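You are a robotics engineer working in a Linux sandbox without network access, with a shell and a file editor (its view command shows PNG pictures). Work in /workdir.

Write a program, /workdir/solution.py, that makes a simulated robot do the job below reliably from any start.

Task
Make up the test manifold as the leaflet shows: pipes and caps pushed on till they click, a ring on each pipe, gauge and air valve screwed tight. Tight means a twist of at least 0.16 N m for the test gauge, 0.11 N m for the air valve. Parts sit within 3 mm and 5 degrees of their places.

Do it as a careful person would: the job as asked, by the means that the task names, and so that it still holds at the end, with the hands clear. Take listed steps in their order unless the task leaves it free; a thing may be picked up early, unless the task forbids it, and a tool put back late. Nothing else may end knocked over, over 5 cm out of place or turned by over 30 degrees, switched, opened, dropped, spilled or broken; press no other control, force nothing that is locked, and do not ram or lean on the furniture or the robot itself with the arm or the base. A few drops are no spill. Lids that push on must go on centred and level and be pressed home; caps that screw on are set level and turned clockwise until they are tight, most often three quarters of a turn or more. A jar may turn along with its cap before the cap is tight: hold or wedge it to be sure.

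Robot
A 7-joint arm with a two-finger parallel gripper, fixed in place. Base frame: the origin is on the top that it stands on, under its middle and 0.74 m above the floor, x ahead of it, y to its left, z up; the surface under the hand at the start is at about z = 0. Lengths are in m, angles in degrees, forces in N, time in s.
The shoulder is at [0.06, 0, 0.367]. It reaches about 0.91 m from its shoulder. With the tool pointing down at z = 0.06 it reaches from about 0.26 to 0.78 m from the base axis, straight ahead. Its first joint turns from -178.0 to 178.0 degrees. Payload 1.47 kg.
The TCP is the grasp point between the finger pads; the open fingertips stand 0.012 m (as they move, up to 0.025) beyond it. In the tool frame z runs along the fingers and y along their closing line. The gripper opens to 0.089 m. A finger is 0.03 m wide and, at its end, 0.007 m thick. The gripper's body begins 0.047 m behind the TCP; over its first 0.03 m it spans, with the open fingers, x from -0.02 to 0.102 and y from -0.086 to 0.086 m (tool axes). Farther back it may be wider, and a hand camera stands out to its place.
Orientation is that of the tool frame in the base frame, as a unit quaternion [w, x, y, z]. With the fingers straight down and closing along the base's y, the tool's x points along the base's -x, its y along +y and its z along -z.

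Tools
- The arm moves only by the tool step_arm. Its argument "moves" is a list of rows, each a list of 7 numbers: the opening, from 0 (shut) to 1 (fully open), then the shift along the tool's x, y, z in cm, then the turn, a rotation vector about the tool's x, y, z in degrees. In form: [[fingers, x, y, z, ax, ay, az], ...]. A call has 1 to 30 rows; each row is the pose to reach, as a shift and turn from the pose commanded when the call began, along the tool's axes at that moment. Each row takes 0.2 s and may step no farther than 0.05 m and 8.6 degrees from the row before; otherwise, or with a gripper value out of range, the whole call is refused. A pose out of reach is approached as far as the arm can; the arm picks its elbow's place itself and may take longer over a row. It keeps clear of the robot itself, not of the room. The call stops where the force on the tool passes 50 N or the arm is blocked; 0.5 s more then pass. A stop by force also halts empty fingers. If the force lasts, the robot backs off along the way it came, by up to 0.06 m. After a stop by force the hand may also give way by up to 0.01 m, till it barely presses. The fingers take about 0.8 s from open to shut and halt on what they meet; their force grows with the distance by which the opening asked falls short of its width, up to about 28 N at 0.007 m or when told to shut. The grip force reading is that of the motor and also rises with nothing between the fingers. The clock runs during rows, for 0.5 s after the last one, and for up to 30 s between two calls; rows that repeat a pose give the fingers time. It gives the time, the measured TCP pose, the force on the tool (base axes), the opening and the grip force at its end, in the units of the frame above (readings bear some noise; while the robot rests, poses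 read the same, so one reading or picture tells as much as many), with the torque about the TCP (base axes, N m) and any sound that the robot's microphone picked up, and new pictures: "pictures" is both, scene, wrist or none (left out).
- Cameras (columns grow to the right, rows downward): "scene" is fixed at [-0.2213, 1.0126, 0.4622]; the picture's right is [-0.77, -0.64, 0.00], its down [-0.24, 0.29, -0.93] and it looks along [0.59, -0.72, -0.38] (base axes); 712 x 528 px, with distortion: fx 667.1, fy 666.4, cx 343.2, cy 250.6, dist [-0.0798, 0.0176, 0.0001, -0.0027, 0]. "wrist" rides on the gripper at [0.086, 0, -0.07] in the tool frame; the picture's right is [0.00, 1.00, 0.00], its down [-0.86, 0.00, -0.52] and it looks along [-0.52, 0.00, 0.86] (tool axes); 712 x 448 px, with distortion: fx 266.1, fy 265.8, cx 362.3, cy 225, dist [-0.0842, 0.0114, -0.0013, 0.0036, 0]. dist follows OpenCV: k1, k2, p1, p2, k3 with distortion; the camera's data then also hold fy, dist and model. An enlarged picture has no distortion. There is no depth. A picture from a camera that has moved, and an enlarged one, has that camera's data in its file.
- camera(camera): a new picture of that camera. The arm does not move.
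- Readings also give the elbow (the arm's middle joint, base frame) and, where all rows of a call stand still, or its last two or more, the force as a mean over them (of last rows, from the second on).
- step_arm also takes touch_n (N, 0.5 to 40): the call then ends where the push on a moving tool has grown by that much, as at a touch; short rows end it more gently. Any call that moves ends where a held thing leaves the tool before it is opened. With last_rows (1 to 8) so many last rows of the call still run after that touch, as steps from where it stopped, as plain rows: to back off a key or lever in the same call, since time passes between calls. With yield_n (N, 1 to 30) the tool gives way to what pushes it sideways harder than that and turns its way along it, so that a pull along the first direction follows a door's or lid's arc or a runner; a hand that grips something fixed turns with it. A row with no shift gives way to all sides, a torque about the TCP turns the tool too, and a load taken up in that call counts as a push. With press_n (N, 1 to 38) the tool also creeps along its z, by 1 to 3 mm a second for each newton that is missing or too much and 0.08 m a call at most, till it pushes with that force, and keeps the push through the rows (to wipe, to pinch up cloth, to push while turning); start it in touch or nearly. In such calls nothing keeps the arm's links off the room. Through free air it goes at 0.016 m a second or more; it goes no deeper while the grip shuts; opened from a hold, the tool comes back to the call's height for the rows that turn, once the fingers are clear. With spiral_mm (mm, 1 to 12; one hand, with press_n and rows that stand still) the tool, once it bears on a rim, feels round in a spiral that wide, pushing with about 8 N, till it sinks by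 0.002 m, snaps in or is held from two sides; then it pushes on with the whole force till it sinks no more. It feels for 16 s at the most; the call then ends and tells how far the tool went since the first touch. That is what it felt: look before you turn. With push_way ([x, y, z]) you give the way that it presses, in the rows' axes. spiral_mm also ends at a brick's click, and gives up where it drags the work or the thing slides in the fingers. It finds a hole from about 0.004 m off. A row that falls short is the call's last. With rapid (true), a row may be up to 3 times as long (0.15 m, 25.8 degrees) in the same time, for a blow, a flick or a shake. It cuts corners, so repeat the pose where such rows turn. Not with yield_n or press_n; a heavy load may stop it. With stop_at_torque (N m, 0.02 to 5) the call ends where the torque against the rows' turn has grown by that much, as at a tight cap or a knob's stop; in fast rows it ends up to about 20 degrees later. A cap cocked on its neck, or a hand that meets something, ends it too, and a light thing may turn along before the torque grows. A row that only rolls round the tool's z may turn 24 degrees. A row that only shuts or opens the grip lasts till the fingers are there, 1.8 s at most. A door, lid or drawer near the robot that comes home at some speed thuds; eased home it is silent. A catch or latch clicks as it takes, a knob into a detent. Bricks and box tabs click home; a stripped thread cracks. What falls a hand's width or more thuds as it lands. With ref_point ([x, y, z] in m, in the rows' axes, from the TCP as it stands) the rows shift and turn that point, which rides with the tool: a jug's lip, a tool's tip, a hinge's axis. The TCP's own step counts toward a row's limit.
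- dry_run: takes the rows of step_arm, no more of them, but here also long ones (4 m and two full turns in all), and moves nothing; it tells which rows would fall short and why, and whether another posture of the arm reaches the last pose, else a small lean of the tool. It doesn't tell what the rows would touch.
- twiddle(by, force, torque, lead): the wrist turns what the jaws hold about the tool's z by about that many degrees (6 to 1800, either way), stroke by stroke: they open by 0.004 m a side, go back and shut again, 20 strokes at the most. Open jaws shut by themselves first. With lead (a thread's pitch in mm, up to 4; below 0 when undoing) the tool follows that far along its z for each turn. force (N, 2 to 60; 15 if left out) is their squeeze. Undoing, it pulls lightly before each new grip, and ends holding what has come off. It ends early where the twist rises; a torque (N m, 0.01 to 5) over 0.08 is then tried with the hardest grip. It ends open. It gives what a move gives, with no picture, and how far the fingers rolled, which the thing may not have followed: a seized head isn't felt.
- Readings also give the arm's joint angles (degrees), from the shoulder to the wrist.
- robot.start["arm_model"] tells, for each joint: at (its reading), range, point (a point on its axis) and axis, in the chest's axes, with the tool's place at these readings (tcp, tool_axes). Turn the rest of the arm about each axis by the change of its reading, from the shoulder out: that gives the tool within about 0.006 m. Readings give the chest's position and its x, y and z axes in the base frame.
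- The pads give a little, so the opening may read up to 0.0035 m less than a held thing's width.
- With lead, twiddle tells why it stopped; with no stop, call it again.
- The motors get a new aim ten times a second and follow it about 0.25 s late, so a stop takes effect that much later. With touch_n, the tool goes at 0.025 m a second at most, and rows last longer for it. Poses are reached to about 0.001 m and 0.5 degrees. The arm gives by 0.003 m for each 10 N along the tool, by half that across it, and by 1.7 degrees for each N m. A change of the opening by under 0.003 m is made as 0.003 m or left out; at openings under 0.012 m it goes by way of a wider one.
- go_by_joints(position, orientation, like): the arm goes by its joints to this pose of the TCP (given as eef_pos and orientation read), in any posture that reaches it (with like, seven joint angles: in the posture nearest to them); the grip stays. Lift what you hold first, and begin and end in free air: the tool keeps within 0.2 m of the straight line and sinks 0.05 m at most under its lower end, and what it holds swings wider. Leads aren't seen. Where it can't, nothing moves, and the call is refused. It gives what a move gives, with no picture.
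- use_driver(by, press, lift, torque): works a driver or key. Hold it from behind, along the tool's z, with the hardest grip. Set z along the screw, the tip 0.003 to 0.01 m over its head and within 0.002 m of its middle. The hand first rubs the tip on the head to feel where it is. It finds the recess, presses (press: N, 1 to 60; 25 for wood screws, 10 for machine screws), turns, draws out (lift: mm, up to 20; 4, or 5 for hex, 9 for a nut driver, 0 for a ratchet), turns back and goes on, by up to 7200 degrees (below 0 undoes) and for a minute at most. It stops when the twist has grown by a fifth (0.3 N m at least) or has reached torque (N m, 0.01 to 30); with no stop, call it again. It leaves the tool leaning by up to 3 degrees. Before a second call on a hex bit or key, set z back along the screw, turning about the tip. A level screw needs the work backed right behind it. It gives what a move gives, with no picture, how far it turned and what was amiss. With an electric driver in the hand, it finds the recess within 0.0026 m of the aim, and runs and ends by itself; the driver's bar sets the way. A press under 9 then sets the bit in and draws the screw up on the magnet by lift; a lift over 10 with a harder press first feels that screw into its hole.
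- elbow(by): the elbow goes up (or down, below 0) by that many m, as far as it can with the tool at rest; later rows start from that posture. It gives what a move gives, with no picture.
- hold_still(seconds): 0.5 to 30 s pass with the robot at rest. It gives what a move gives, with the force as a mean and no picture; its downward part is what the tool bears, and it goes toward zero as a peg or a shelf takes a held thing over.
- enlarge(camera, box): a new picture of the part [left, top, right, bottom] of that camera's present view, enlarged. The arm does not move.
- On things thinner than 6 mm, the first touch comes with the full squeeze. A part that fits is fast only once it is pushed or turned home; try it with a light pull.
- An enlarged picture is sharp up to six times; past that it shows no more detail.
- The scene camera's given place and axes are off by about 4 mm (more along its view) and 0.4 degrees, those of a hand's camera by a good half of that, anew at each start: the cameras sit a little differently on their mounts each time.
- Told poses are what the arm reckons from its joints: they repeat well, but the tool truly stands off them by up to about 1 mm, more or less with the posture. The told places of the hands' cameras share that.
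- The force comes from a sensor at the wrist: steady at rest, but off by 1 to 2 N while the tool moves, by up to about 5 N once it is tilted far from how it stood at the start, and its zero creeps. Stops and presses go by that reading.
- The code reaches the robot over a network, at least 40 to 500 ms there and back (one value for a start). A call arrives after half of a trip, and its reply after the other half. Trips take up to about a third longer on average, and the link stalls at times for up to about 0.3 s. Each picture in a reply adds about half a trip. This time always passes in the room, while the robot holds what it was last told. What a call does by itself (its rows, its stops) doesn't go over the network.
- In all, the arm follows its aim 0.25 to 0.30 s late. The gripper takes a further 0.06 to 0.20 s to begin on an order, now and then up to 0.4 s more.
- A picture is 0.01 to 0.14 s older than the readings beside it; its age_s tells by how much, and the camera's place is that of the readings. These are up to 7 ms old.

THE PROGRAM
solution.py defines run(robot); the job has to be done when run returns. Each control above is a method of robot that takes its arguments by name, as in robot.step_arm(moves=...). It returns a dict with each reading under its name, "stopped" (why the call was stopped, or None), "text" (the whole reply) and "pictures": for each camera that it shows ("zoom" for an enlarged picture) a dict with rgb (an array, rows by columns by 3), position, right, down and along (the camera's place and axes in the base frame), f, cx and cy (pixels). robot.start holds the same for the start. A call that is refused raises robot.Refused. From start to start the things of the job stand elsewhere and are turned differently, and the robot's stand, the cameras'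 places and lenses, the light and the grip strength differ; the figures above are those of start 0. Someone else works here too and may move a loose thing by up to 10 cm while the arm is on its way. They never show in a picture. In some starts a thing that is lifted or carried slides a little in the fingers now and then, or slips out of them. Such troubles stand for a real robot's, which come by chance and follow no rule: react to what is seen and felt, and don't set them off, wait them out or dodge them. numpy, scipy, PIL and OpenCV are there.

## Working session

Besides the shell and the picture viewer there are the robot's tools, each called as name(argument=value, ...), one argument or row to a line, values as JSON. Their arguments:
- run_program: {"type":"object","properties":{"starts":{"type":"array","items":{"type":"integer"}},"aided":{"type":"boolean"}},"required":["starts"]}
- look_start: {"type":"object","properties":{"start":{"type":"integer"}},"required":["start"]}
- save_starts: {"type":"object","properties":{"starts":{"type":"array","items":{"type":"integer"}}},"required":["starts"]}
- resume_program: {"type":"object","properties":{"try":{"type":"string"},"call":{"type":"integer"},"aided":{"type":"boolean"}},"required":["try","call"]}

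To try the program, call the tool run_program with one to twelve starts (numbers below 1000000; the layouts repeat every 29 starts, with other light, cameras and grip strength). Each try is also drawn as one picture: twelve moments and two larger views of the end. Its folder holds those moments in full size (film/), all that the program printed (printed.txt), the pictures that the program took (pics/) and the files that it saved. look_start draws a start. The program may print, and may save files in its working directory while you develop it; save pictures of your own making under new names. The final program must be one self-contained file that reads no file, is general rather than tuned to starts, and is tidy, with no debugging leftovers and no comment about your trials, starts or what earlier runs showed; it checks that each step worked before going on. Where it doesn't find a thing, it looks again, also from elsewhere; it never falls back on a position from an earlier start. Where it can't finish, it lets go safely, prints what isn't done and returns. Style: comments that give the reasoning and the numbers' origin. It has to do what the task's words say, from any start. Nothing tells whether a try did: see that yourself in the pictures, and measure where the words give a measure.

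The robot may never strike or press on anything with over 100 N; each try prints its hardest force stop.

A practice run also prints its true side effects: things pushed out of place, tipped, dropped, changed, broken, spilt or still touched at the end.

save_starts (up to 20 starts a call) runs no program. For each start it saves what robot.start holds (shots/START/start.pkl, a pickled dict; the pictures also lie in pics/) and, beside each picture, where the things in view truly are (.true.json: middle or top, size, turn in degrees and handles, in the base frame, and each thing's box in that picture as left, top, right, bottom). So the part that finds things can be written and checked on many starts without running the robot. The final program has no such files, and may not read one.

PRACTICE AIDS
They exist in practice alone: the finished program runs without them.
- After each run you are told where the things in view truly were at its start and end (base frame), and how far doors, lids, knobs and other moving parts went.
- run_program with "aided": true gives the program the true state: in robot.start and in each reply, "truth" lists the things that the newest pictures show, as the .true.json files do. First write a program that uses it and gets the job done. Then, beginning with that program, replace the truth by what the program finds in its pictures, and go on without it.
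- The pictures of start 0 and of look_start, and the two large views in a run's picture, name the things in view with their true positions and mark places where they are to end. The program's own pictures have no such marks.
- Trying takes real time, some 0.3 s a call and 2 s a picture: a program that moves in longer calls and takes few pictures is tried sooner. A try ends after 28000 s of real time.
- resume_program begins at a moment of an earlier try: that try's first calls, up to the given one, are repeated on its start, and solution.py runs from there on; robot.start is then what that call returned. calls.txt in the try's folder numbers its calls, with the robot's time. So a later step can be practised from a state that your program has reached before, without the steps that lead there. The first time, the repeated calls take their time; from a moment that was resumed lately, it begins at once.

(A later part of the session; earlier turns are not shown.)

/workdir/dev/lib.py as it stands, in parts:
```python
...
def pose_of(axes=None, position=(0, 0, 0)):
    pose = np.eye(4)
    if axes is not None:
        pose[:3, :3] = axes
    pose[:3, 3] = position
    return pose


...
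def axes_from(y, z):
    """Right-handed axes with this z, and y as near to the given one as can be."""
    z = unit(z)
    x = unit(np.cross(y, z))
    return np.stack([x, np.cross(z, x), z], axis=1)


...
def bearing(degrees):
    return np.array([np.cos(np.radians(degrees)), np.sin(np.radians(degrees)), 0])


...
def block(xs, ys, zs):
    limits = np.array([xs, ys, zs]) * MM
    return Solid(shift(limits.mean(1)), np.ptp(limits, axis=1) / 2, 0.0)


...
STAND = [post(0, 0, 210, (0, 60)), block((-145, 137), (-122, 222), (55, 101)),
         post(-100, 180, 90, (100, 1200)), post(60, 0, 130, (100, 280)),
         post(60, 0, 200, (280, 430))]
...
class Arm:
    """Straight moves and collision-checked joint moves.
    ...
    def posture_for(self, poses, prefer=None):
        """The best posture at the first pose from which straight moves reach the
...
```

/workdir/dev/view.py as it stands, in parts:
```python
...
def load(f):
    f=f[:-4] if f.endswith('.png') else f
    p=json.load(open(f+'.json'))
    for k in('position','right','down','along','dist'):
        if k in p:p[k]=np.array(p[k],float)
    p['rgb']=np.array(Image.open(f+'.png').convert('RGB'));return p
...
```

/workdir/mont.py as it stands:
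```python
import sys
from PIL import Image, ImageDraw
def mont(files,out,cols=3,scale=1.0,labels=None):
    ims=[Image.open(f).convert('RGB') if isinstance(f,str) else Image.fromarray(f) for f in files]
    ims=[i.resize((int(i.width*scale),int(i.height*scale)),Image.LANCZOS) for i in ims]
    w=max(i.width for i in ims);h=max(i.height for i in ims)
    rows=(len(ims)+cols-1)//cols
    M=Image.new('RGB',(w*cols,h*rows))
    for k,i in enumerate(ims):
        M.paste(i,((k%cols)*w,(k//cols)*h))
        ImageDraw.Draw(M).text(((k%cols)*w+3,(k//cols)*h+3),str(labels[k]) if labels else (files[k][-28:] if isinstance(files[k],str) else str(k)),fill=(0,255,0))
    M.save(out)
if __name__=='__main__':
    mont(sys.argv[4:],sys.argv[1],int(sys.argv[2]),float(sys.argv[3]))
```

```bash
cd /workdir && cat src/00_head.py src/10_geom.py src/20_kin.py src/30_world.py
```

```text
"""Make up the test manifold: gauge, air valve, red pipes, blue pipes, rings, caps.

That is the leaflet's order. The hand camera surveys the bench; each part is
measured from close by, taken with a grip that is planned together with its
fitting, measured again in the fingers, fitted by feel, and then checked.

Lengths are in m, forces in N and angles in degrees, except joint vectors (rad).
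A pose is a 4 x 4 matrix in the base frame. Sizes of the parts, the board and the
hand are measured off enlarged pictures, unless the data sheet is named.
"""
import itertools
from collections import namedtuple
from functools import lru_cache

import cv2
import numpy as np
from scipy.spatial.transform import Rotation

MM = 0.001
X, Y, Z = np.eye(3)


class Setback(Exception):
    """A step did not work; it may be tried again after a fresh look."""


class Slipped(Setback):
    """The part has left the fingers."""


# ---------------------------------------------------------------- geometry

def unit(v):
    v = np.asarray(v, float)
    return v / np.maximum(np.linalg.norm(v, axis=-1, keepdims=True), 1e-12)


def pose_of(axes=None, position=(0, 0, 0)):
    pose = np.eye(4)
    if axes is not None:
        pose[:3, :3] = axes
    pose[:3, 3] = position
    return pose


def shift(by):
    return pose_of(position=by)


def turn(axis, degrees, about=(0, 0, 0)):
    """The motion that turns about a line through the point `about`."""
    axes = Rotation.from_rotvec(unit(axis) * np.radians(degrees)).as_matrix()
    return pose_of(axes, np.asarray(about) - axes @ about)


def axes_from(y, z):
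    """Right-handed axes with this z, and y as near to the given one as can be."""
    z = unit(z)
    x = unit(np.cross(y, z))
    return np.stack([x, np.cross(z, x), z], axis=1)


def swing(a, b, about=(0, 0, 0)):
    """The least turn that brings direction a onto direction b."""
    axis = np.cross(a, b)
    if np.linalg.norm(axis) < 1e-9:
        axis = np.cross(a, X if abs(a[0]) < 0.9 else Y)
    return turn(axis, angle_between(a, b), about)


def inverse(pose):
    return np.linalg.inv(pose)


def apply(pose, points):
    """Points carried by a pose, or by each of a stack of poses."""
    offset = pose[:3, 3] if pose.ndim == 2 else pose[:, None, :3, 3]
    return np.asarray(points) @ np.swapaxes(pose[..., :3, :3], -1, -2) + offset


def angle_between(a, b):
    return float(np.degrees(np.arccos(np.clip(unit(a) @ unit(b), -1, 1))))


def heading(v):
    return float(np.degrees(np.arctan2(v[1], v[0])))


def bearing(degrees):
    return np.array([np.cos(np.radians(degrees)), np.sin(np.radians(degrees)), 0])


def wrap(degrees, period=360):
    return (degrees + period / 2) % period - period / 2


def flat_distance(a, b):
    return float(np.hypot(a[0] - b[0], a[1] - b[1]))


def circle(radius, z, count, phase=0):
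    return np.array([radius * bearing(phase + 360 * k / count) + z * Z for k in range(count)])


def grid(xs, ys, zs):
    return np.array(list(itertools.product(xs, ys, zs)), float)


# ---------------------------------------------------------------- the robot's shape

FULL_OPENING = 0.0888
PAD_HALF_WIDTH = 15 * MM


def fingertip(opening):
    """How far the tips stand beyond the TCP: 12 mm when open (data sheet), then
    farther as they swing on 55 mm links that are parallel at an 18 mm opening."""
    return np.sqrt(0.055 ** 2 - (opening / 2 - 9 * MM) ** 2) - 30 * MM


def box_skin(xs, ys, zs, spacing):
    """Points all over the faces of a box, given by its limits."""
    ticks = [np.linspace(a, b, int(np.ceil(abs(b - a) / spacing)) + 1) for a, b in (xs, ys, zs)]
    points = grid(*ticks)
    return points[((points == points.min(0)) | (points == points.max(0))).any(1)]


@lru_cache(maxsize=None)
def hand_balls(opening_mm):
    """The hand as balls (x, y, z, radius) in the tool frame. The pads are exact; the
    farther a piece is from them, the more it is padded."""
    inner, tip = opening_mm / 2, fingertip(opening_mm * MM) / MM
    openings = (0, 21, 53, 89)
    knuckle = (0, np.interp(opening_mm, openings, (51, 62, 74, 86)),
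               np.interp(opening_mm, openings, (-41, -43, -52, -69)))
    joint = (0, inner + 32, tip - 62)
    link = np.linspace((0, inner + 15, tip - 43), joint, 4)
    pad = np.vstack([box_skin((-15, 15), (inner, inner + 7), (tip - 44, tip), 7.5),
                     grid((-8, 0, 8), [inner + 14], np.linspace(tip - 44, tip - 11, 5))])
    links = np.vstack([link - 12 * X, link, link + 12 * X, np.linspace(joint, knuckle, 4),
                       np.linspace(knuckle, (0, 50, -90), 5)])
    body = []
    for z, back, front in zip(np.linspace(-50, -150, 8), np.linspace(-19, -35, 8),
                              np.linspace(27, 35, 8)):
        layer = box_skin((back, front), (-48, 48), (z, z), 12)
        rim = (np.abs(layer[:, 1]) > 47) | (layer[:, 0] < back + 1) | (layer[:, 0] > front - 1)
        body.append(layer[rim] if body else layer)
    fittings = np.vstack([box_skin((-55, -35), (-16, 16), (-120, -83), 20),
                          grid([0], (-11, 0, 11), [0]).repeat(4, 0)
                          + np.tile([(75, 0, -81), (96, 0, -68), (108, 0, -87), (86, 0, -101)], (3, 1)),
                          np.linspace((40, 0, -124), (78, 0, -96), 4)])
    mirror = (1, -1, 1)
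    pieces = [(pad, 0), (pad * mirror, 0), (links, 4), (links * mirror, 4),
              (np.vstack(body), 5), (fittings, 6)]
    return np.vstack([np.c_[points, np.full(len(points), r)] for points, r in pieces]) * MM


class Kinematics:
    """The arm as robot.start["arm_model"] tells it. Postures come in stacks (n x 7)."""

    def __init__(self, start):
        model = start["arm_model"]
        chest = pose_of(np.array(start["chest axes"]).T, start["chest position"])
        self.at = np.radians(model["at"])
        self.low, self.high = np.radians(model["range"]).T
        self.axes = unit(np.array(model["axis"]) @ chest[:3, :3].T)
        self.points = apply(chest, model["point"])
        self.tool = chest @ pose_of(np.array(model["tool_axes"]).T, model["tcp"])
        self.shoulder = self.points[0]
        self.cross = np.array([np.cross(np.eye(3), axis) for axis in self.axes])

        # Balls along the links: (the joint that they ride behind, centre, radius).
        _, shoulder, upper, elbow, wrist, _, flange = self.points
        forearm = wrist - self.axes[4] * ((wrist - elbow) @ self.axes[4])
        knuckle = flange - self.axes[6] * ((flange - wrist) @ self.axes[6])
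        balls = [(2, p, 0.065) for p in np.linspace(shoulder, upper, 5)[1:]]
        balls += [(3, elbow, 0.08)]
        balls += [(3, p, 0.055) for p in np.linspace(forearm, wrist, 7)]
        balls += [(5, knuckle, 0.055), (5, (knuckle + flange) / 2, 0.048), (5, flange, 0.048)]
        self.ball_joint, self.ball_centre, self.ball_radius = map(np.array, zip(*balls))

    def motions(self, postures):
        """How each link has moved from the model's posture (n x 7 x 4 x 4)."""
        angle = (postures - self.at)[..., None, None]
        each = np.zeros(postures.shape + (4, 4))
        axes = np.eye(3) + np.sin(angle) * self.cross + (1 - np.cos(angle)) * (self.cross @ self.cross)
        each[..., :3, :3] = axes
        each[..., :3, 3] = self.points - (axes @ self.points[..., None])[..., 0]
        each[..., 3, 3] = 1
        for joint in range(1, 7):
            each[:, joint] = each[:, joint - 1] @ each[:, joint]
        return each

    def tool_poses(self, postures):
        return self.motions(postures)[:, 6] @ self.tool

    def link_centres(self, postures):
        moved = self.motions(postures)[:, self.ball_joint]
        return (moved[..., :3, :3] @ self.ball_centre[..., None])[..., 0] + moved[..., :3, 3]

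    def solve(self, poses, seeds, spare=6, rounds=40):
        """Damped least squares from the seeds, keeping `spare` degrees off the joint
        limits. Gives the postures and which of them reach their pose."""
        postures = np.array(seeds, float)
        low, high = self.low + np.radians(spare), self.high - np.radians(spare)
        busy = np.arange(len(postures))
        for _ in range(rounds):
            moved = self.motions(postures[busy])
            tool = moved[:, 6] @ self.tool
            twist = Rotation.from_matrix(poses[busy, :3, :3] @ np.swapaxes(tool[:, :3, :3], 1, 2))
            # A radian counts as 0.3 m, about the hand's length.
            error = np.hstack([poses[busy, :3, 3] - tool[:, :3, 3], 0.3 * twist.as_rotvec()])
            off = np.linalg.norm(error, axis=1) > 0.3 * MM
            busy, moved, tool, error = busy[off], moved[off], tool[off], error[off]
            if not len(busy):
                break
            axes = (moved[..., :3, :3] @ self.axes[..., None])[..., 0]
            points = (moved[..., :3, :3] @ self.points[..., None])[..., 0] + moved[..., :3, 3]
            rates = np.concatenate([np.cross(axes, tool[:, None, :3, 3] - points), 0.3 * axes], 2)
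            normal = np.swapaxes(rates, 1, 2) @ rates + 3e-4 * np.eye(6)
            step = (rates @ np.linalg.solve(normal, error[..., None]))[..., 0]
            step /= np.maximum(1, np.abs(step).max(1, keepdims=True) / 0.4)
            postures[busy] = np.clip(postures[busy] + step, low, high)
        reached = np.ones(len(postures), bool)
        reached[busy] = False
        return postures, reached

    def seeds(self, pose):
        """Postures to solve a pose from: the elbow up or to a side, the wrist any way round."""
        azimuth = heading(apply(pose, -0.25 * Z) - self.shoulder)
        seeds = np.radians([(azimuth - side, 0, side, 125, roll, bend, 0) for side in (0, -50, 50)
                            for roll, bend in ((0, 55), (-80, 55), (80, 55), (-140, -45), (140, -45))])
        x_axis = np.swapaxes(self.tool_poses(seeds)[:, :3, :3], 1, 2) @ pose[:3, 0]
        seeds[:, 6] = np.arctan2(x_axis[:, 1], x_axis[:, 0])
        other_way = seeds[np.abs(seeds[:, 6]) > 2.2] * (1, 1, 1, 1, 1, 1, -1)
        return np.clip(np.vstack([seeds, other_way]), self.low, self.high)


# ---------------------------------------------------------------- keeping clear

# A box with its upright edges rounded; half sizes equal to the radius make a cylinder.
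Solid = namedtuple("Solid", "pose half radius")


def block(xs, ys, zs):
    limits = np.array([xs, ys, zs]) * MM
    return Solid(shift(limits.mean(1)), np.ptp(limits, axis=1) / 2, 0.0)


def post(x, y, diameter, zs):
    r = diameter / 2
    return block((x - r, x + r), (y - r, y + r), zs)._replace(radius=r * MM)


def placed(pose, solids):
    return [solid._replace(pose=pose @ solid.pose) for solid in solids]


def distance_to(solids, points, horizon=0.15):
    """Each point's distance from the nearest solid, up to the horizon; negative inside."""
    flat = points.reshape(-1, 3).astype(np.float32)
    nearest = np.full(len(flat), horizon, np.float32)
    low, high = flat.min(0) - horizon, flat.max(0) + horizon
    for pose, half, radius in solids:
        extent = np.abs(pose[:3, :3]) @ half
        if (pose[:3, 3] + extent < low).any() or (pose[:3, 3] - extent > high).any():
            continue
        local = pose[:3, :3].T.astype(np.float32) @ (flat - pose[:3, 3].astype(np.float32)).T
        dx, dy, dz = np.abs(local) - (half - (radius, radius, 0)).astype(np.float32)[:, None]
        side = np.hypot(np.maximum(dx, 0), np.maximum(dy, 0)) + np.minimum(np.maximum(dx, dy), 0) - radius
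        away = np.hypot(np.maximum(side, 0), np.maximum(dz, 0)) + np.minimum(np.maximum(side, dz), 0)
        nearest = np.minimum(nearest, away)
    return nearest.reshape(points.shape[:-1])


def hand_clearance(solids, poses, opening):
    """For each tool pose, the hand's gap to the solids and its height over the bench."""
    balls = hand_balls(round(opening / MM))
    centres = apply(poses, balls[:, :3])
    return ((distance_to(solids, centres, 0.05) - balls[:, 3]).min(-1),
            (centres[..., 2] - balls[:, 3]).min(-1))


# The robot's own stand: foot, plate, pole, and the arm's column up to the shoulder.
STAND = [post(0, 0, 210, (0, 60)), block((-145, 137), (-122, 222), (55, 101)),
         post(-100, 180, 90, (100, 1200)), post(60, 0, 130, (100, 280)),
         post(60, 0, 200, (280, 430))]
```

```bash
cd /workdir && cat src/40_arm.py; cat dev/base.py; cat dev/view.py
```

```text
# ---------------------------------------------------------------- moving

class Arm:
    """Straight moves and collision-checked joint moves.

    Rows count from the commanded pose, which the arm meets only to 0.5 mm or so.
    That pose is kept here as `aim`, so that such errors do not add up.
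    """

    def __init__(self, robot, obstacles):
        self.robot = robot
        self.obstacles = obstacles          # a function that gives the present solids
        self.kin = Kinematics(robot.start)
        self.load = None                    # balls round a held part, in the tool frame
        self.sounds = []
        self.note(robot.start)
        self.aim = self.pose
        self.opening = min(self.width, FULL_OPENING)

    def note(self, reply):
        w, x, y, z = reply["orientation"]
        self.pose = pose_of(Rotation.from_quat([x, y, z, w]).as_matrix(), reply["eef_pos"])
        self.posture = np.radians(reply["joint angles"])
        self.width = reply["grip_width"]
        self.force = np.array(reply.get("mean force", reply["contact_force"]), float)
        self.torque = np.array(reply["wrist_torque"], float)
        self.stopped = reply["stopped"]
        if reply.get("heard"):
            self.sounds.append(str(reply["heard"]))

    def check_load(self):
        """No part is thinner than 7 mm, so jaws nearer than 5 mm are empty."""
        if self.load is not None and (self.width < 5 * MM or "left the tool" in (self.stopped or "")):
            self.load = None
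            raise Slipped("the part slipped out of the fingers")

    def follow(self, poses, **options):
        """Run through the poses, a row each. Tells whether it got to the end."""
        for first in range(0, len(poses), 30):
            batch = poses[first:first + 30]
            steps = inverse(self.aim) @ np.array(batch)
            turns = Rotation.from_matrix(steps[:, :3, :3]).as_rotvec(degrees=True)
            rows = np.c_[np.full(len(batch), self.opening / FULL_OPENING), steps[:, :3, 3] * 100, turns]
            try:
                self.note(self.robot.step_arm(moves=rows.tolist(), **options))
            except self.robot.Refused as refusal:
                raise Setback(f"a move was refused: {refusal}") from None
            self.aim = self.pose if self.stopped or "press_n" in options else batch[-1]
            self.check_load()
            if self.stopped:
                return False
        return True

    def line(self, goal, speed=0.1, settle=1, **options):
        """Go straight to the goal at `speed` m/s (a row takes 0.2 s), then rest for some rows."""
        way = goal[:3, 3] - self.aim[:3, 3]
        twist = Rotation.from_matrix(goal[:3, :3] @ self.aim[:3, :3].T).as_rotvec()
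        count = int(max(np.linalg.norm(way) / (0.2 * speed), np.linalg.norm(twist) / np.radians(6))) + 1
        poses = [pose_of(Rotation.from_rotvec(twist * part).as_matrix() @ self.aim[:3, :3],
                         self.aim[:3, 3] + way * part) for part in np.arange(1, count + 1) / count]
        return self.follow(poses + [goal] * settle, **options)

    def nudge(self, by, **options):
        return self.line(shift(by) @ self.aim, **options)

    def rest(self, rows=3):
        self.follow([self.aim] * rows)

    def jaws(self, opening):
        if opening > 0:
            self.load = None
        self.opening = min(opening, FULL_OPENING)
        self.rest(2)

    # -- planning

    def clearance(self, postures, solids=None):
        """For each posture, the least gap of the links, the hand and its load to anything."""
        solids = self.obstacles() if solids is None else solids
        poses = self.kin.tool_poses(postures)
        gaps = [self.link_clearance(postures, solids),
                *hand_clearance(solids, poses, max(self.opening, self.width))]
        if self.load is not None:
            centres = apply(poses, self.load[:, :3])
            gaps.append((np.minimum(distance_to(solids, centres), centres[..., 2]) - self.load[:, 3]).min(1))
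        return np.min(gaps, axis=0)

    def link_clearance(self, postures, solids):
        """The links' gap to the solids, the bench and the hand camera. The upper arm
        (the first four balls) starts inside the column and is too high to meet anything."""
        centres, radius = self.kin.link_centres(postures), self.kin.ball_radius
        room = (np.minimum(distance_to(solids, centres), centres[..., 2]) - radius)[:, 4:].min(1)
        camera = apply(self.kin.tool_poses(postures), [(0.09, 0, -0.085)])
        own = (np.linalg.norm(centres - camera, axis=2) - radius)[:, :-3].min(1) - 0.025
        return np.minimum(room, own)

    def posture_for(self, poses, prefer=None):
        """The best posture at the first pose from which straight moves reach the
        others, with its cost; None if there is none."""
        seeds = np.vstack([self.posture, self.kin.seeds(poses[0])])
        solids = self.obstacles()
        first, cost = None, np.zeros(len(seeds))
        for pose in poses:
            postures, good = self.kin.solve(np.broadcast_to(pose, (len(seeds), 4, 4)), seeds)
            good &= self.link_clearance(postures, solids) > 5 * MM
            first = postures if first is None else first
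            spare = np.minimum(postures - self.kin.low, self.kin.high - postures).min(1)
            cost += 4 * np.maximum(0, 0.35 - spare) / len(poses)
            first, seeds, cost = first[good], postures[good], cost[good]
            if not len(seeds):
                return None
        # Best with the elbow up, the wrist not rolled over, and little way to go.
        cost += 0.3 * np.abs(first[:, 2]) + 0.25 * np.abs(first[:, 4])
        cost += 0.25 * np.abs(first - self.posture).max(1)
        if prefer is not None:
            cost += prefer(first)
        return first[np.argmin(cost)], float(cost.min())

    def raised(self, posture, height):
        """The posture after a straight lift to this height, or as near to it as the arm gets."""
        pose = self.kin.tool_poses(posture[None])[0]
        outward = (pose[:3, 3] - self.kin.shoulder) * (1, 1, 0)
        # The arm rises best 0.3 to 0.6 m from its column.
        inward = unit(outward) * np.clip(np.linalg.norm(outward), 0.3, 0.6) - outward
        way = max(0, height - pose[2, 3]) * Z + inward
        for part in (0.25, 0.5, 0.75, 1):
            found, reached = self.kin.solve((shift(way * part) @ pose)[None], posture[None])
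            if not reached[0]:
                break
            posture = found[0]
        return posture

    def route(self, goal):
        """Postures that lead to the goal by clear, straight runs of the joints."""
        solids = self.obstacles()
        start = self.posture

        def clear(a, b):
            count = int(np.abs(b - a).max() / np.radians(2.5)) + 3
            postures = np.linspace(a, b, count)
            gaps = self.clearance(postures, solids)
            places = self.kin.tool_poses(postures)[:, :3, 3]
            # 25 mm on the way; near an end that is tighter, the gap has to open from there.
            wanted = [gaps[end] - 2 * MM + 0.15 * np.linalg.norm(places - places[end], axis=1)
                      for end, posture in ((0, a), (-1, b)) if posture is start or posture is goal]
            return (gaps >= np.min(wanted + [np.full(count, 0.025)], axis=0)).all()

        def tucked(posture):
            azimuth = heading(self.kin.tool_poses(posture[None])[0, :3, 3] - self.kin.shoulder)
            return np.r_[np.radians([np.clip(azimuth, -100, 90), -10, 0, 110, 0, 80]), posture[6]]

        def detours():
            yield []
            for height in (0.16, 0.24, 0.32, 0.42):
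                up, over = self.raised(start, height), self.raised(goal, height)
                yield from ([up], [over], [up, over])
            yield from ([up, tucked(up), over], [up, tucked(over), over], [up, tucked(up), tucked(over), over])

        for via in detours():
            stops = [start] + via + [goal]
            if all(clear(a, b) for a, b in zip(stops, stops[1:])):
                return stops[1:]
        raise Setback("there is no clear way for the arm")

    def run_joints(self, goal, splits=3):
        """One straight run of the joints. The robot takes a way of its own where the tool
        would sag or stray, so such a run, like a refused one, is made in halves."""
        start = self.posture
        if np.abs(goal - start).max() < 0.005:
            return
        poses = self.kin.tool_poses(np.linspace(start, goal, 12))
        places = poses[:, :3, 3]
        sag = min(places[0, 2], places[-1, 2]) - places[:, 2].min()
        stray = np.linalg.norm(places - np.linspace(places[0], places[-1], 12), axis=1).max()
        if (sag < 0.03 and stray < 0.12) or not splits:
            x, y, z, w = Rotation.from_matrix(poses[-1, :3, :3]).as_quat().tolist()
            try:
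                self.note(self.robot.go_by_joints(position=places[-1].tolist(), orientation=[w, x, y, z],
                                                  like=np.degrees(goal).tolist()))
            except self.robot.Refused as refusal:
                if not splits:
                    raise Setback(f"a joint move was refused: {refusal}") from None
            else:
                self.aim = self.pose if self.stopped else poses[-1]
                self.check_load()
                if self.stopped:
                    raise Setback(f"a joint move ended early: {self.stopped}")
                return
        self.run_joints((start + goal) / 2, splits - 1)
        self.run_joints(goal, splits - 1)

    def travel(self, pose, posture=None):
        """Go to a pose in free air, round whatever is in the way."""
        if posture is None:
            found = self.posture_for([pose])
            if found is None:
                raise Setback("a pose is out of reach")
            posture = found[0]
        for stop in self.route(posture):
            self.run_joints(stop)
        self.line(pose)


import numpy as np, json, pickle, cv2
from scipy.spatial.transform import Rotation as Rot
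def q2R(q): return Rot.from_quat([q[1],q[2],q[3],q[0]]).as_matrix()
def R2q(R):
    q=Rot.from_matrix(R).as_quat(); return [float(q[3]),float(q[0]),float(q[1]),float(q[2])]
def rot(ax,deg): 
    ax=np.array(ax,float); return Rot.from_rotvec(ax/np.linalg.norm(ax)*np.radians(deg)).as_matrix()
DOWN=np.diag([-1.,1,-1])
def down(yaw,pitch=0):
    return rot([0,0,1],yaw)@DOWN@rot([0,1,0],pitch)
def project(p,P):
    P=np.atleast_2d(P)-np.array(p['position'])
    z=P@np.array(p['along']);x=P@np.array(p['right'])/z;y=P@np.array(p['down'])/z
    if 'dist' in p:
        k1,k2,p1,p2,k3=p['dist'];r2=x*x+y*y;g=1+k1*r2+k2*r2*r2+k3*r2**3
        x,y=x*g+2*p1*x*y+p2*(r2+2*x*x),y*g+p1*(r2+2*y*y)+2*p2*x*y
    return np.stack([p['f']*x+p['cx'],p.get('fy',p['f'])*y+p['cy']],1)
def rays(p,uv):
    uv=np.atleast_2d(np.array(uv,float))
    K=np.array([[p['f'],0,p['cx']],[0,p.get('fy',p['f']),p['cy']],[0,0,1.]])
    n=cv2.undistortPointsIter(uv[:,None],K,np.array(p.get('dist',[0.]*5),float),None,None,(3,30,1e-6))[:,0]
    d=n[:,:1]*np.array(p['right'])+n[:,1:]*np.array(p['down'])+np.array(p['along'])
    return d/np.linalg.norm(d,axis=1,keepdims=True)
def onz(p,uv,z):
    d=rays(p,uv);o=np.array(p['position']);return o+d*((z-o[2])/d[:,2:])
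class A:
    def __init__(s,robot):
        s.r=robot;s.take(robot.start);s.g=min(1,s.last['grip_width']/0.0888);s.cams={}
        s.cams.update(robot.start.get('pictures') or {})
    def take(s,r):
        s.last=r;s.p=np.array(r['eef_pos']);s.R=q2R(r['orientation']);return r
    def say(s,tag=''):
        r=s.last
        print(tag,'|',' ; '.join(l for l in r['text'].split('\n') if not l.startswith(('chest','elbow','joint'))))
    def move(s,p=None,R=None,g=None,step=0.03,turn=7,hold=0,**kw):
        p=s.p if p is None else np.array(p,float);R=s.R if R is None else R
        if g is not None:s.g=g
        while True:
            d=s.R.T@(p-s.p);w=Rot.from_matrix(s.R.T@R).as_rotvec(degrees=True)
            n=max(1,int(np.ceil(max(np.linalg.norm(d)/step,np.linalg.norm(w)/turn))))
            rows=[[float(s.g),*map(float,d*100*k/n),*map(float,w*k/n)] for k in range(1,n+1)]
            rows+=[rows[-1]]*hold
            r=s.take(s.r.step_arm(moves=rows[:30],**kw))
            if n<=30 or r['stopped']:return r
    def joints(s,p,R,like=None):
        kw={} if like is None else dict(like=[float(x) for x in like])
        return s.take(s.r.go_by_joints(position=[float(x) for x in p],orientation=R2q(R),**kw))
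    def cam(s,c):
        r=s.r.camera(camera=c);s.cams[c]=r['pictures'][c];s.truth=r.get('truth');return s.cams[c]
    def zoom(s,c,P,half):
        p=dict(s.cams[c]) if c in s.cams else dict(s.cam(c))
        if c=='wrist':
            p.update(position=s.p+s.R@[.086,0,-.07],right=s.R@[0,1,0],down=s.R@[-.855,0,-.518],along=s.R@[-.518,0,.855])
        u=project(p,P)[0];h=half*p['f']/((np.array(P)-p['position'])@p['along'])
        H,W=p['rgb'].shape[:2]
        box=[max(0,u[0]-h),max(0,u[1]-h),min(W,u[0]+h),min(H,u[1]+h)]
        try:
            r=s.r.enlarge(camera=c,box=[int(b) for b in box])
        except s.r.Refused as e:
            print('zoom refused',box,e);return None
        s.truth=r.get('truth');return r['pictures']['zoom']
import sys; sys.path.insert(0,'/workdir/dev'); sys.path.insert(0,'/workdir')
from base import *
from PIL import Image
from mont import mont
def load(f):
    f=f[:-4] if f.endswith('.png') else f
    p=json.load(open(f+'.json'))
    for k in('position','right','down','along','dist'):
        if k in p:p[k]=np.array(p[k],float)
    p['rgb']=np.array(Image.open(f+'.png').convert('RGB'));return p
def ortho(p,O,U,V,ur,vr,res,grid=0.01,gamma=1):
    us=np.arange(ur[0],ur[1],res);vs=np.arange(vr[0],vr[1],res)
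    uu,vv=np.meshgrid(us,vs)
    P=np.array(O)+uu.reshape(-1,1)*np.array(U)+vv.reshape(-1,1)*np.array(V)
    q=project(p,P).astype(np.float32).reshape(len(vs),len(us),2)
    im=cv2.remap(p['rgb'],q[...,0],q[...,1],cv2.INTER_CUBIC)
    im=(255*(im/255.)**gamma).astype(np.uint8)
    if grid:
        ov=im.copy()
        for k in range(int(np.ceil(ur[0]/grid)),int(ur[1]/grid)+1):
            x=int(round((k*grid-ur[0])/res));cv2.line(ov,(x,0),(x,len(vs)),(0,255,255) if k%5 else (0,255,0),1)
        for k in range(int(np.ceil(vr[0]/grid)),int(vr[1]/grid)+1):
            y=int(round((k*grid-vr[0])/res));cv2.line(ov,(0,y),(len(us),y),(0,255,255) if k%5 else (0,255,0),1)
        im=cv2.addWeighted(im,.72,ov,.28,0)
        for k in range(int(np.ceil(ur[0]/grid)),int(ur[1]/grid)+1):
            if k%5==0:cv2.putText(im,'%g'%round(k*grid*1000),(int(round((k*grid-ur[0])/res))+2,12),0,.45,(255,255,0),1)
        for k in range(int(np.ceil(vr[0]/grid)),int(vr[1]/grid)+1):
            if k%5==0:cv2.putText(im,'%g'%round(k*grid*1000),(2,int(round((k*grid-vr[0])/res))-2),0,.45,(255,255,0),1)
    return im
```

View /workdir/start0/pics/000_scene.png

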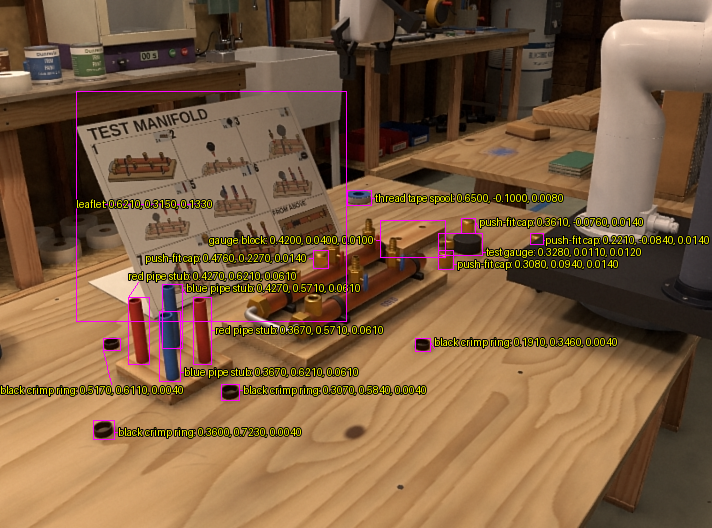

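View /workdir/start0/pics/000_wrist.png

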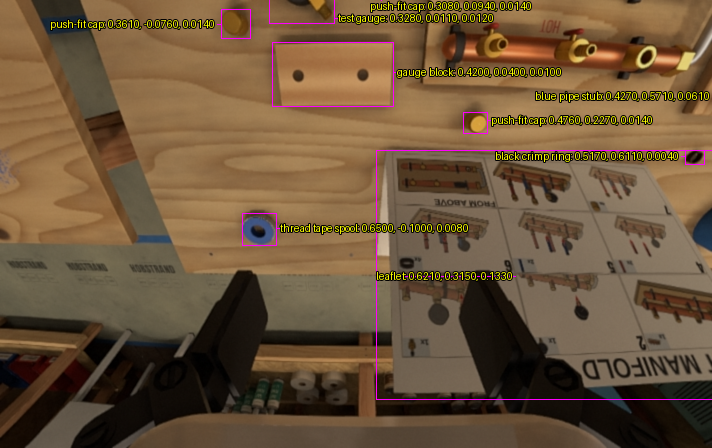

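```bash
cd /workdir && ls runs; ls runs/005_start0/pics runs/006_start0/pics | head -120; cat start0/pics/000_wrist.json; ls shots/0 shots/0/pics; python3 -c "
import json
d=json.load(open('shots/0/pics/000_scene.true.json'));print(json.dumps(d)[:2500])"; df -h /workdir
```

```text
003_start0
004_start12
005_start0
006_start0
007_start7
008_start7
009_start7
010_start7
011_start11
011_start15
011_start16
011_start19
011_start5
011_start7
runs/005_start0/pics:
000_scene.json
000_scene.png
000_wrist.json
000_wrist.png
004_zoom.json
004_zoom.png
006_zoom.json
006_zoom.png
008_zoom.json
008_zoom.png
011_zoom.json
011_zoom.png
012_zoom.json
012_zoom.png
016_zoom.json
016_zoom.png
018_zoom.json
018_zoom.png
019_zoom.json
019_zoom.png
023_zoom.json
023_zoom.png
024_zoom.json
024_zoom.png
025_scene.json
025_scene.png
027_wrist.json
027_wrist.png
028_zoom.json
028_zoom.png
029_zoom.json
029_zoom.png
030_zoom.json
030_zoom.png
033_wrist.json
033_wrist.png
034_zoom.json
034_zoom.png
035_zoom.json
035_zoom.png
036_zoom.json
036_zoom.png
038_wrist.json
038_wrist.png
039_zoom.json
039_zoom.png
040_zoom.json
040_zoom.png
041_zoom.json
041_zoom.png
044_wrist.json
044_wrist.png
045_zoom.json
045_zoom.png
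046_zoom.json
046_zoom.png
047_zoom.json
047_zoom.png

runs/006_start0/pics:
000_scene.json
000_scene.png
000_wrist.json
000_wrist.png
004_zoom.json
004_zoom.png
010_wrist.json
010_wrist.png
013_zoom.json
013_zoom.png
014_zoom.json
014_zoom.png
032_zoom.json
032_zoom.png
035_zoom.json
035_zoom.png
038_zoom.json
038_zoom.png
042_zoom.json
042_zoom.png
047_zoom.json
047_zoom.png
051_zoom.json
051_zoom.png
052_zoom.json
052_zoom.png
054_zoom.json
054_zoom.png
056_zoom.json
056_zoom.png
060_zoom.json
060_zoom.png
064_zoom.json
064_zoom.png
069_zoom.json
069_zoom.png
073_zoom.json
073_zoom.png
093_zoom.json
093_zoom.png
098_zoom.json
098_zoom.png
{"position": [0.414, 0.0749, 0.3856], "right": [-0.0024, 1.0, -0.001], "down": [0.8552, 0.0026, 0.5182], "along": [0.5182, 0.0004, -0.8552], "f": 266.1, "cx": 362.3, "cy": 225.0, "fy": 265.8, "dist": [-0.0842, 0.0114, -0.0013, 0.0036, 0], "model": "radial", "age_s": 0.043}shots/0:
pics
start.pkl

shots/0/pics:
000_scene.json
000_scene.png
000_scene.true.json
000_wrist.json
000_wrist.png
000_wrist.true.json
{"time_s": 0.0, "things": [{"name": "black crimp ring", "centre": [0.517, 0.611, 0.004], "size": [0.021, 0.021, 0.008], "yaw": -76.0, "tilt": 0, "foot_top_z": [0.0, 0.009], "box": [103, 338, 120, 350]}, {"name": "black crimp ring", "centre": [0.191, 0.346, 0.004], "size": [0.021, 0.021, 0.008], "yaw": -85.0, "tilt": 0, "foot_top_z": [0.0, 0.009], "box": [415, 338, 430, 351]}, {"name": "black crimp ring", "centre": [0.36, 0.723, 0.004], "size": [0.021, 0.021, 0.008], "yaw": 36.0, "tilt": 0, "foot_top_z": [0.0, 0.009], "box": [93, 420, 114, 439]}, {"name": "black crimp ring", "centre": [0.307, 0.584, 0.004], "size": [0.021, 0.021, 0.008], "yaw": -130.0, "tilt": 0, "foot_top_z": [0.0, 0.009], "box": [221, 384, 239, 400]}, {"name": "blue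 pipe stub", "centre": [0.367, 0.621, 0.061], "size": [0.016, 0.016, 0.085], "yaw": -89.0, "tilt": 0, "foot_top_z": [0.018, 0.103], "box": [159, 311, 180, 381]}, {"name": "blue pipe stub", "centre": [0.427, 0.571, 0.061], "size": [0.016, 0.016, 0.085], "yaw": -89.0, "tilt": 0, "foot_top_z": [0.018, 0.103], "box": [162, 284, 182, 348]}, {"name": "red pipe stub", "centre": [0.367, 0.571, 0.061], "size": [0.016, 0.016, 0.085], "yaw": -89.0, "tilt": 0, "foot_top_z": [0.018, 0.103], "box": [193, 297, 211, 364]}, {"name": "red pipe stub", "centre": [0.427, 0.621, 0.061], "size": [0.016, 0.016, 0.085], "yaw": -89.0, "tilt": 0, "foot_top_z": [0.018, 0.103], "box": [128, 297, 149, 364]}, {"name": "push-fit cap", "centre": [0.476, 0.227, 0.014], "size": [0.025, 0.025, 0.027], "yaw": -172.0, "tilt": 0, "foot_top_z": [0.0, 0.027], "box": [313, 250, 328, 268]}, {"name": "push-fit cap", "centre": [0.308, 0.094, 0.014], "size": [0.025, 0.025, 0.027], "yaw": 158.0, "tilt": 0, "foot_top_z": [0.0, 0.027], "box": [438, 250, 453, 269]}, {"name": "push-fit cap", "centre": [0.361, -0.076, 0.014], "size": [0.025, 0.025, 0.027], "yaw": 72.0, "tilt": 0, "foot_top_z": [0.0, 0.027], "box": [461, 218, 475, 233]}, {"name": "push-fit cap", "centre": [0.221, -0.084, 0.014], "size": [0.025, 0.025, 0.027], "yaw": -161.0, "tilt": 0, "foot_top_z": [0.0, 0.027], "box": [530, 233, 543, 244]}, {"name": "test gauge", "centre": [0.328, 0.011, 0.012], "size": [0.052, 0.024, 0.078], "yaw": -50.0, "tilt": 90, "foot_top_z": [0.0, 0.024], "box": [438, 233, 482, 255]}, {"name": "gauge block", "centre": [0.42, 0.04, 0.01], "size": [0.14, 0.07, 0.019], "yaw": -90.0, "tilt": 0, "foot_top_z": [0.0, 0.019], "box": [380, 220, 445, 257]}, {"name": "leaflet", "centre": [0.621, 0.3
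Filesystem      Size  Used Avail Use% Mounted on
/dev/vda        252G  1.7G   80G   3% /
```

```bash
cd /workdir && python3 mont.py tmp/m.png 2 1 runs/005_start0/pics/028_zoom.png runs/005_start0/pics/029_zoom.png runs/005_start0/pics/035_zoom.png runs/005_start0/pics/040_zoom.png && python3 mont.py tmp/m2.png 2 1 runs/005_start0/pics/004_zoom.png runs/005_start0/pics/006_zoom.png
```

```text
(no output)
```

View /workdir/tmp/m.png

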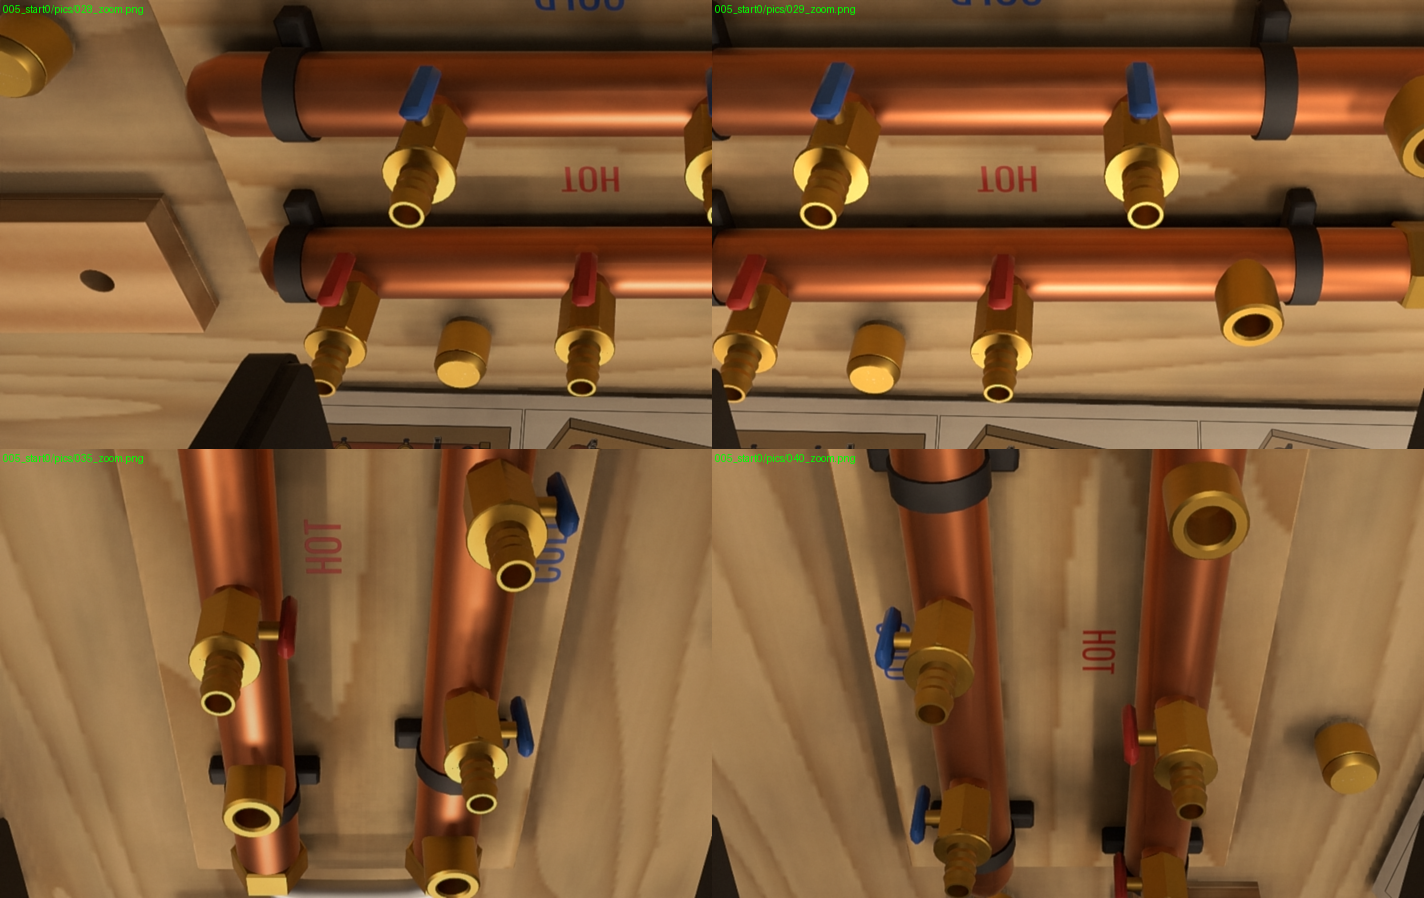

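```bash
cd /workdir && cat > dev/fake.py <<'EOF'
import pickle, sys
sys.path.insert(0,'/workdir/dev'); sys.path.insert(0,'/workdir')
class Fake:
    class Refused(Exception): pass
    def __init__(s,n): s.start=pickle.load(open(f'/workdir/shots/{n}/start.pkl','rb'))
EOF
cat > tmp/t1.py <<'EOF'
import sys; sys.path.insert(0,'dev')
from fake import *
from lib import *
r=Fake(0); print(r.start['arm_model'])
arm=Arm(r,lambda:STAND+[block((-1500,1500),(-1500,1500),(0,275))])
CAM=np.array([.086,0,-.07])
def leaning(az,p): return axes_from(bearing(az+90),-Z*np.cos(np.radians(p))+bearing(az)*np.sin(np.radians(p)))
def view_pose(pt,az,s,d):
    A=leaning(az,s-13); return pose_of(A,pt-leaning(az,s)[:,2]*d-A@CAM)
for rr,s,d in [(.3,0,.5),(.3,0,.45),(.3,-8,.46),(.32,0,.44),(.68,20,.5),(.66,25,.5),(.66,15,.45),(.66,20,.46)]:
    for az in(0,-112,112):
        P=view_pose(arm.kin.shoulder*(1,1,0)+bearing(az)*rr,az,s,d)
        f=arm.posture_for([P]);print(rr,s,d,az,P[:3,3].round(3),None if f is None else (np.degrees(f[0]).round(),round(f[1],2)))
import numpy as np
print([np.round(Fake(n).start['eef_pos'],2).tolist() for n in range(29)])
EOF
python3 tmp/t1.py; grep -h -B3 -A3 "left the tool" runs/011_*/printed.txt runs/00[789]*/printed.txt runs/010*/printed.txt| cut -c1-260
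```

```text
{'at': [104.63, -46.1, -77.03, 119.61, -45.78, 78.32, -135.28], 'range': [[-175.0, 175.0], [-116.0, 118.0], [-175.0, 175.0], [-3.0, 181.0], [-175.0, 175.0], [-95.0, 178.0], [-175.0, 175.0]], 'point': [[0.06, 0.0, 0.0], [0.06, 0.0, 0.0], [0.1133, -0.2043, 0.2032], [0.1607, -0.1834, 0.2117], [0.4459, 0.0209, 0.1954], [0.4459, 0.0209, 0.1954], [0.4999, 0.0744, 0.0984]], 'axis': [[0.0, 0.0, 1.0], [-0.9676, -0.2525, 0.0], [0.1819, -0.6972, 0.6935], [-0.3878, 0.5972, 0.7021], [0.6957, 0.6893, -0.2021], [-0.7038, 0.7104, 0.0003], [0.0, 0.0005, -1.0]], 'slides': [False, False, False, False, False, False, False], 'tcp': [0.4999, 0.0745, -0.0514], 'tool_axes': [[-1.0, -0.0003, 0.0], [-0.0003, 1.0, 0.0005], [0.0, 0.0005, -1.0]]}
0.3 0 0.5 0 [0.428 0.    0.412] (array([  92.,  -45.,  -64.,  110.,  -32.,  104., -145.]), 0.59)
0.3 0 0.5 -112 [-0.078 -0.341  0.412] (array([  12.,  -88.,  -45.,  104.,  -58.,  139., -114.]), 0.89)
0.3 0 0.5 112 [-0.078  0.341  0.412] (array([ 168.,  -17.,  -49.,  112.,  -10.,   92., -169.]), 1.56)
0.3 0 0.45 0 [0.428 0.    0.362] (array([  91.,  -48.,  -67.,  117.,  -36.,   97., -144.]), 0.59)
0.3 0 0.45 -112 [-0.078 -0.341  0.362] (array([   8.,  -93.,  -50.,  111.,  -61.,  134., -116.]), 0.95)
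0.3 0 0.45 112 [-0.078  0.341  0.362] (array([ 169.,  -17.,  -51.,  120.,  -11.,   84., -169.]), 1.58)
0.3 -8 0.46 0 [0.479 0.    0.359] (array([ 111.,  -45.,  -86.,   99.,  -34.,  105., -148.]), 0.71)
0.3 -8 0.46 -112 [-0.097 -0.389  0.359] (array([  14.,  -85.,  -59.,   94.,  -61.,  134., -124.]), 0.97)
0.3 -8 0.46 112 [-0.097  0.389  0.359] None
0.32 0 0.44 0 [0.448 0.    0.352] (array([  95.,  -47.,  -72.,  114.,  -37.,   96., -145.]), 0.62)
0.32 0 0.44 -112 [-0.085 -0.36   0.352] (array([   8.,  -92.,  -53.,  109.,  -64.,  133., -119.]), 0.98)
0.32 0 0.44 112 [-0.085  0.36   0.352] (array([ 78.,  33.,  54.,  86., 158., -87.,  21.]), 2.73)
0.68 20 0.5 0 [0.663 0.    0.411] (array([ 130.,  -46.,  -96.,   77.,  -49.,   88., -154.]), 0.9)
0.68 20 0.5 -112 [-0.166 -0.559  0.411] (array([  29.,  -81.,  -53.,   75.,  -96.,  122., -145.]), 1.03)
0.68 20 0.5 112 [-0.166  0.559  0.411] (array([  73.,   28.,   54.,   79.,  -24.,   77., -166.]), 1.74)
0.66 25 0.5 0 [0.607 0.    0.403] (array([ 109.,  -46.,  -81.,  100.,  -51.,   80., -147.]), 0.73)
0.66 25 0.5 -112 [-0.145 -0.507  0.403] (array([  19.,  -91.,  -48.,   97.,  -96.,  124., -137.]), 1.04)
0.66 25 0.5 112 [-0.145  0.508  0.403] None
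0.66 15 0.45 0 [0.692 0.    0.368] (array([ 142.,  -51., -107.,   65.,  -49.,   92., -157.]), 1.18)
0.66 15 0.45 -112 [-0.177 -0.586  0.368] (array([  34.,  -80.,  -61.,   63.,  -95.,  119., -150.]), 1.04)
0.66 15 0.45 112 [-0.177  0.586  0.368] (array([  81.,   41.,   52.,   67.,  -32.,   84., -164.]), 1.63)
0.66 20 0.46 0 [0.656 0.    0.373] (array([ 126.,  -47.,  -96.,   85.,  -50.,   83., -152.]), 0.87)
0.66 20 0.46 -112 [-0.164 -0.553  0.373] (array([  25.,  -86.,  -55.,   82.,  -96.,  119., -143.]), 1.06)
0.66 20 0.46 112 [-0.164  0.553  0.373] (array([  70.,   27.,   54.,   87.,  -24.,   70., -166.]), 1.7)
[[0.5, 0.07, 0.32], [0.38, -0.23, 0.36], [0.48, 0.13, 0.29], [0.34, 0.27, 0.26], [0.2, -0.41, 0.32], [0.46, 0.07, 0.34], [0.44, 0.14, 0.33], [0.03, 0.44, 0.36], [0.46, -0.02, 0.26], [0.43, 0.08, 0.34], [0.43, 0.21, 0.33], [0.37, 0.14, 0.31], [0.44, 0.11, 0.34], [0.44, 0.13, 0.31], [0.44, -0.19, 0.32], [0.33, 0.13, 0.25], [0.28, 0.31, 0.27], [0.46, -0.06, 0.35], [0.44, 0.13, 0.28], [0.38, 0.15, 0.35], [0.29, 0.25, 0.29], [0.1, 0.41, 0.32], [0.2, 0.47, 0.3], [0.46, 0.02, 0.29], [0.29, -0.28, 0.26], [0.12, 0.4, 0.31], [0.35, -0.3, 0.28], [-0.01, 0.43, 0.26], [0.42, 0.2, 0.33]]
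ring t 66.8 w 0.0203 0.0203 moved [0. 0. 0.] tilt 0
ring t 94.6 w 0.0203 0.0203 moved [ 1. -1. -0.] tilt 0
stub t 125.1 w 0.016 0.016 moved [-0.  0. -0.] tilt 0
LOST stub leg 0 dt 1.3 h 0.05 stopped in row 4: the held thing left the tool; the commanded pose is now the measured one None 0.0
stub t 152.4 w 0.016 0.0 moved [0. 0. 0.] tilt 0
stub t 166.6 w 0.016 0.0157 moved [-0.  1. -0.] tilt 0
cap t 193.6 w 0.0248 0.0248 moved [-1. -0.  0.] tilt 0
--
ring t 12.1 w 0.0204 0.0204 moved [ 0. -0. -1.] tilt 0
LOST ring leg 0 dt 1.6 h 0.05 stopped in row 4: the held thing left the tool; the commanded pose is now the measured one None 0.0
ring t 42.2 w 0.0204 0.0 moved [-2. -1.  0.] tilt 0
ring t 60.4 w 0.0204 0.0204 moved [-0. -1. -0.] tilt 1
stub t 91.6 w 0.0159 0.0155 moved [ 1. -2. -0.] tilt 0
```

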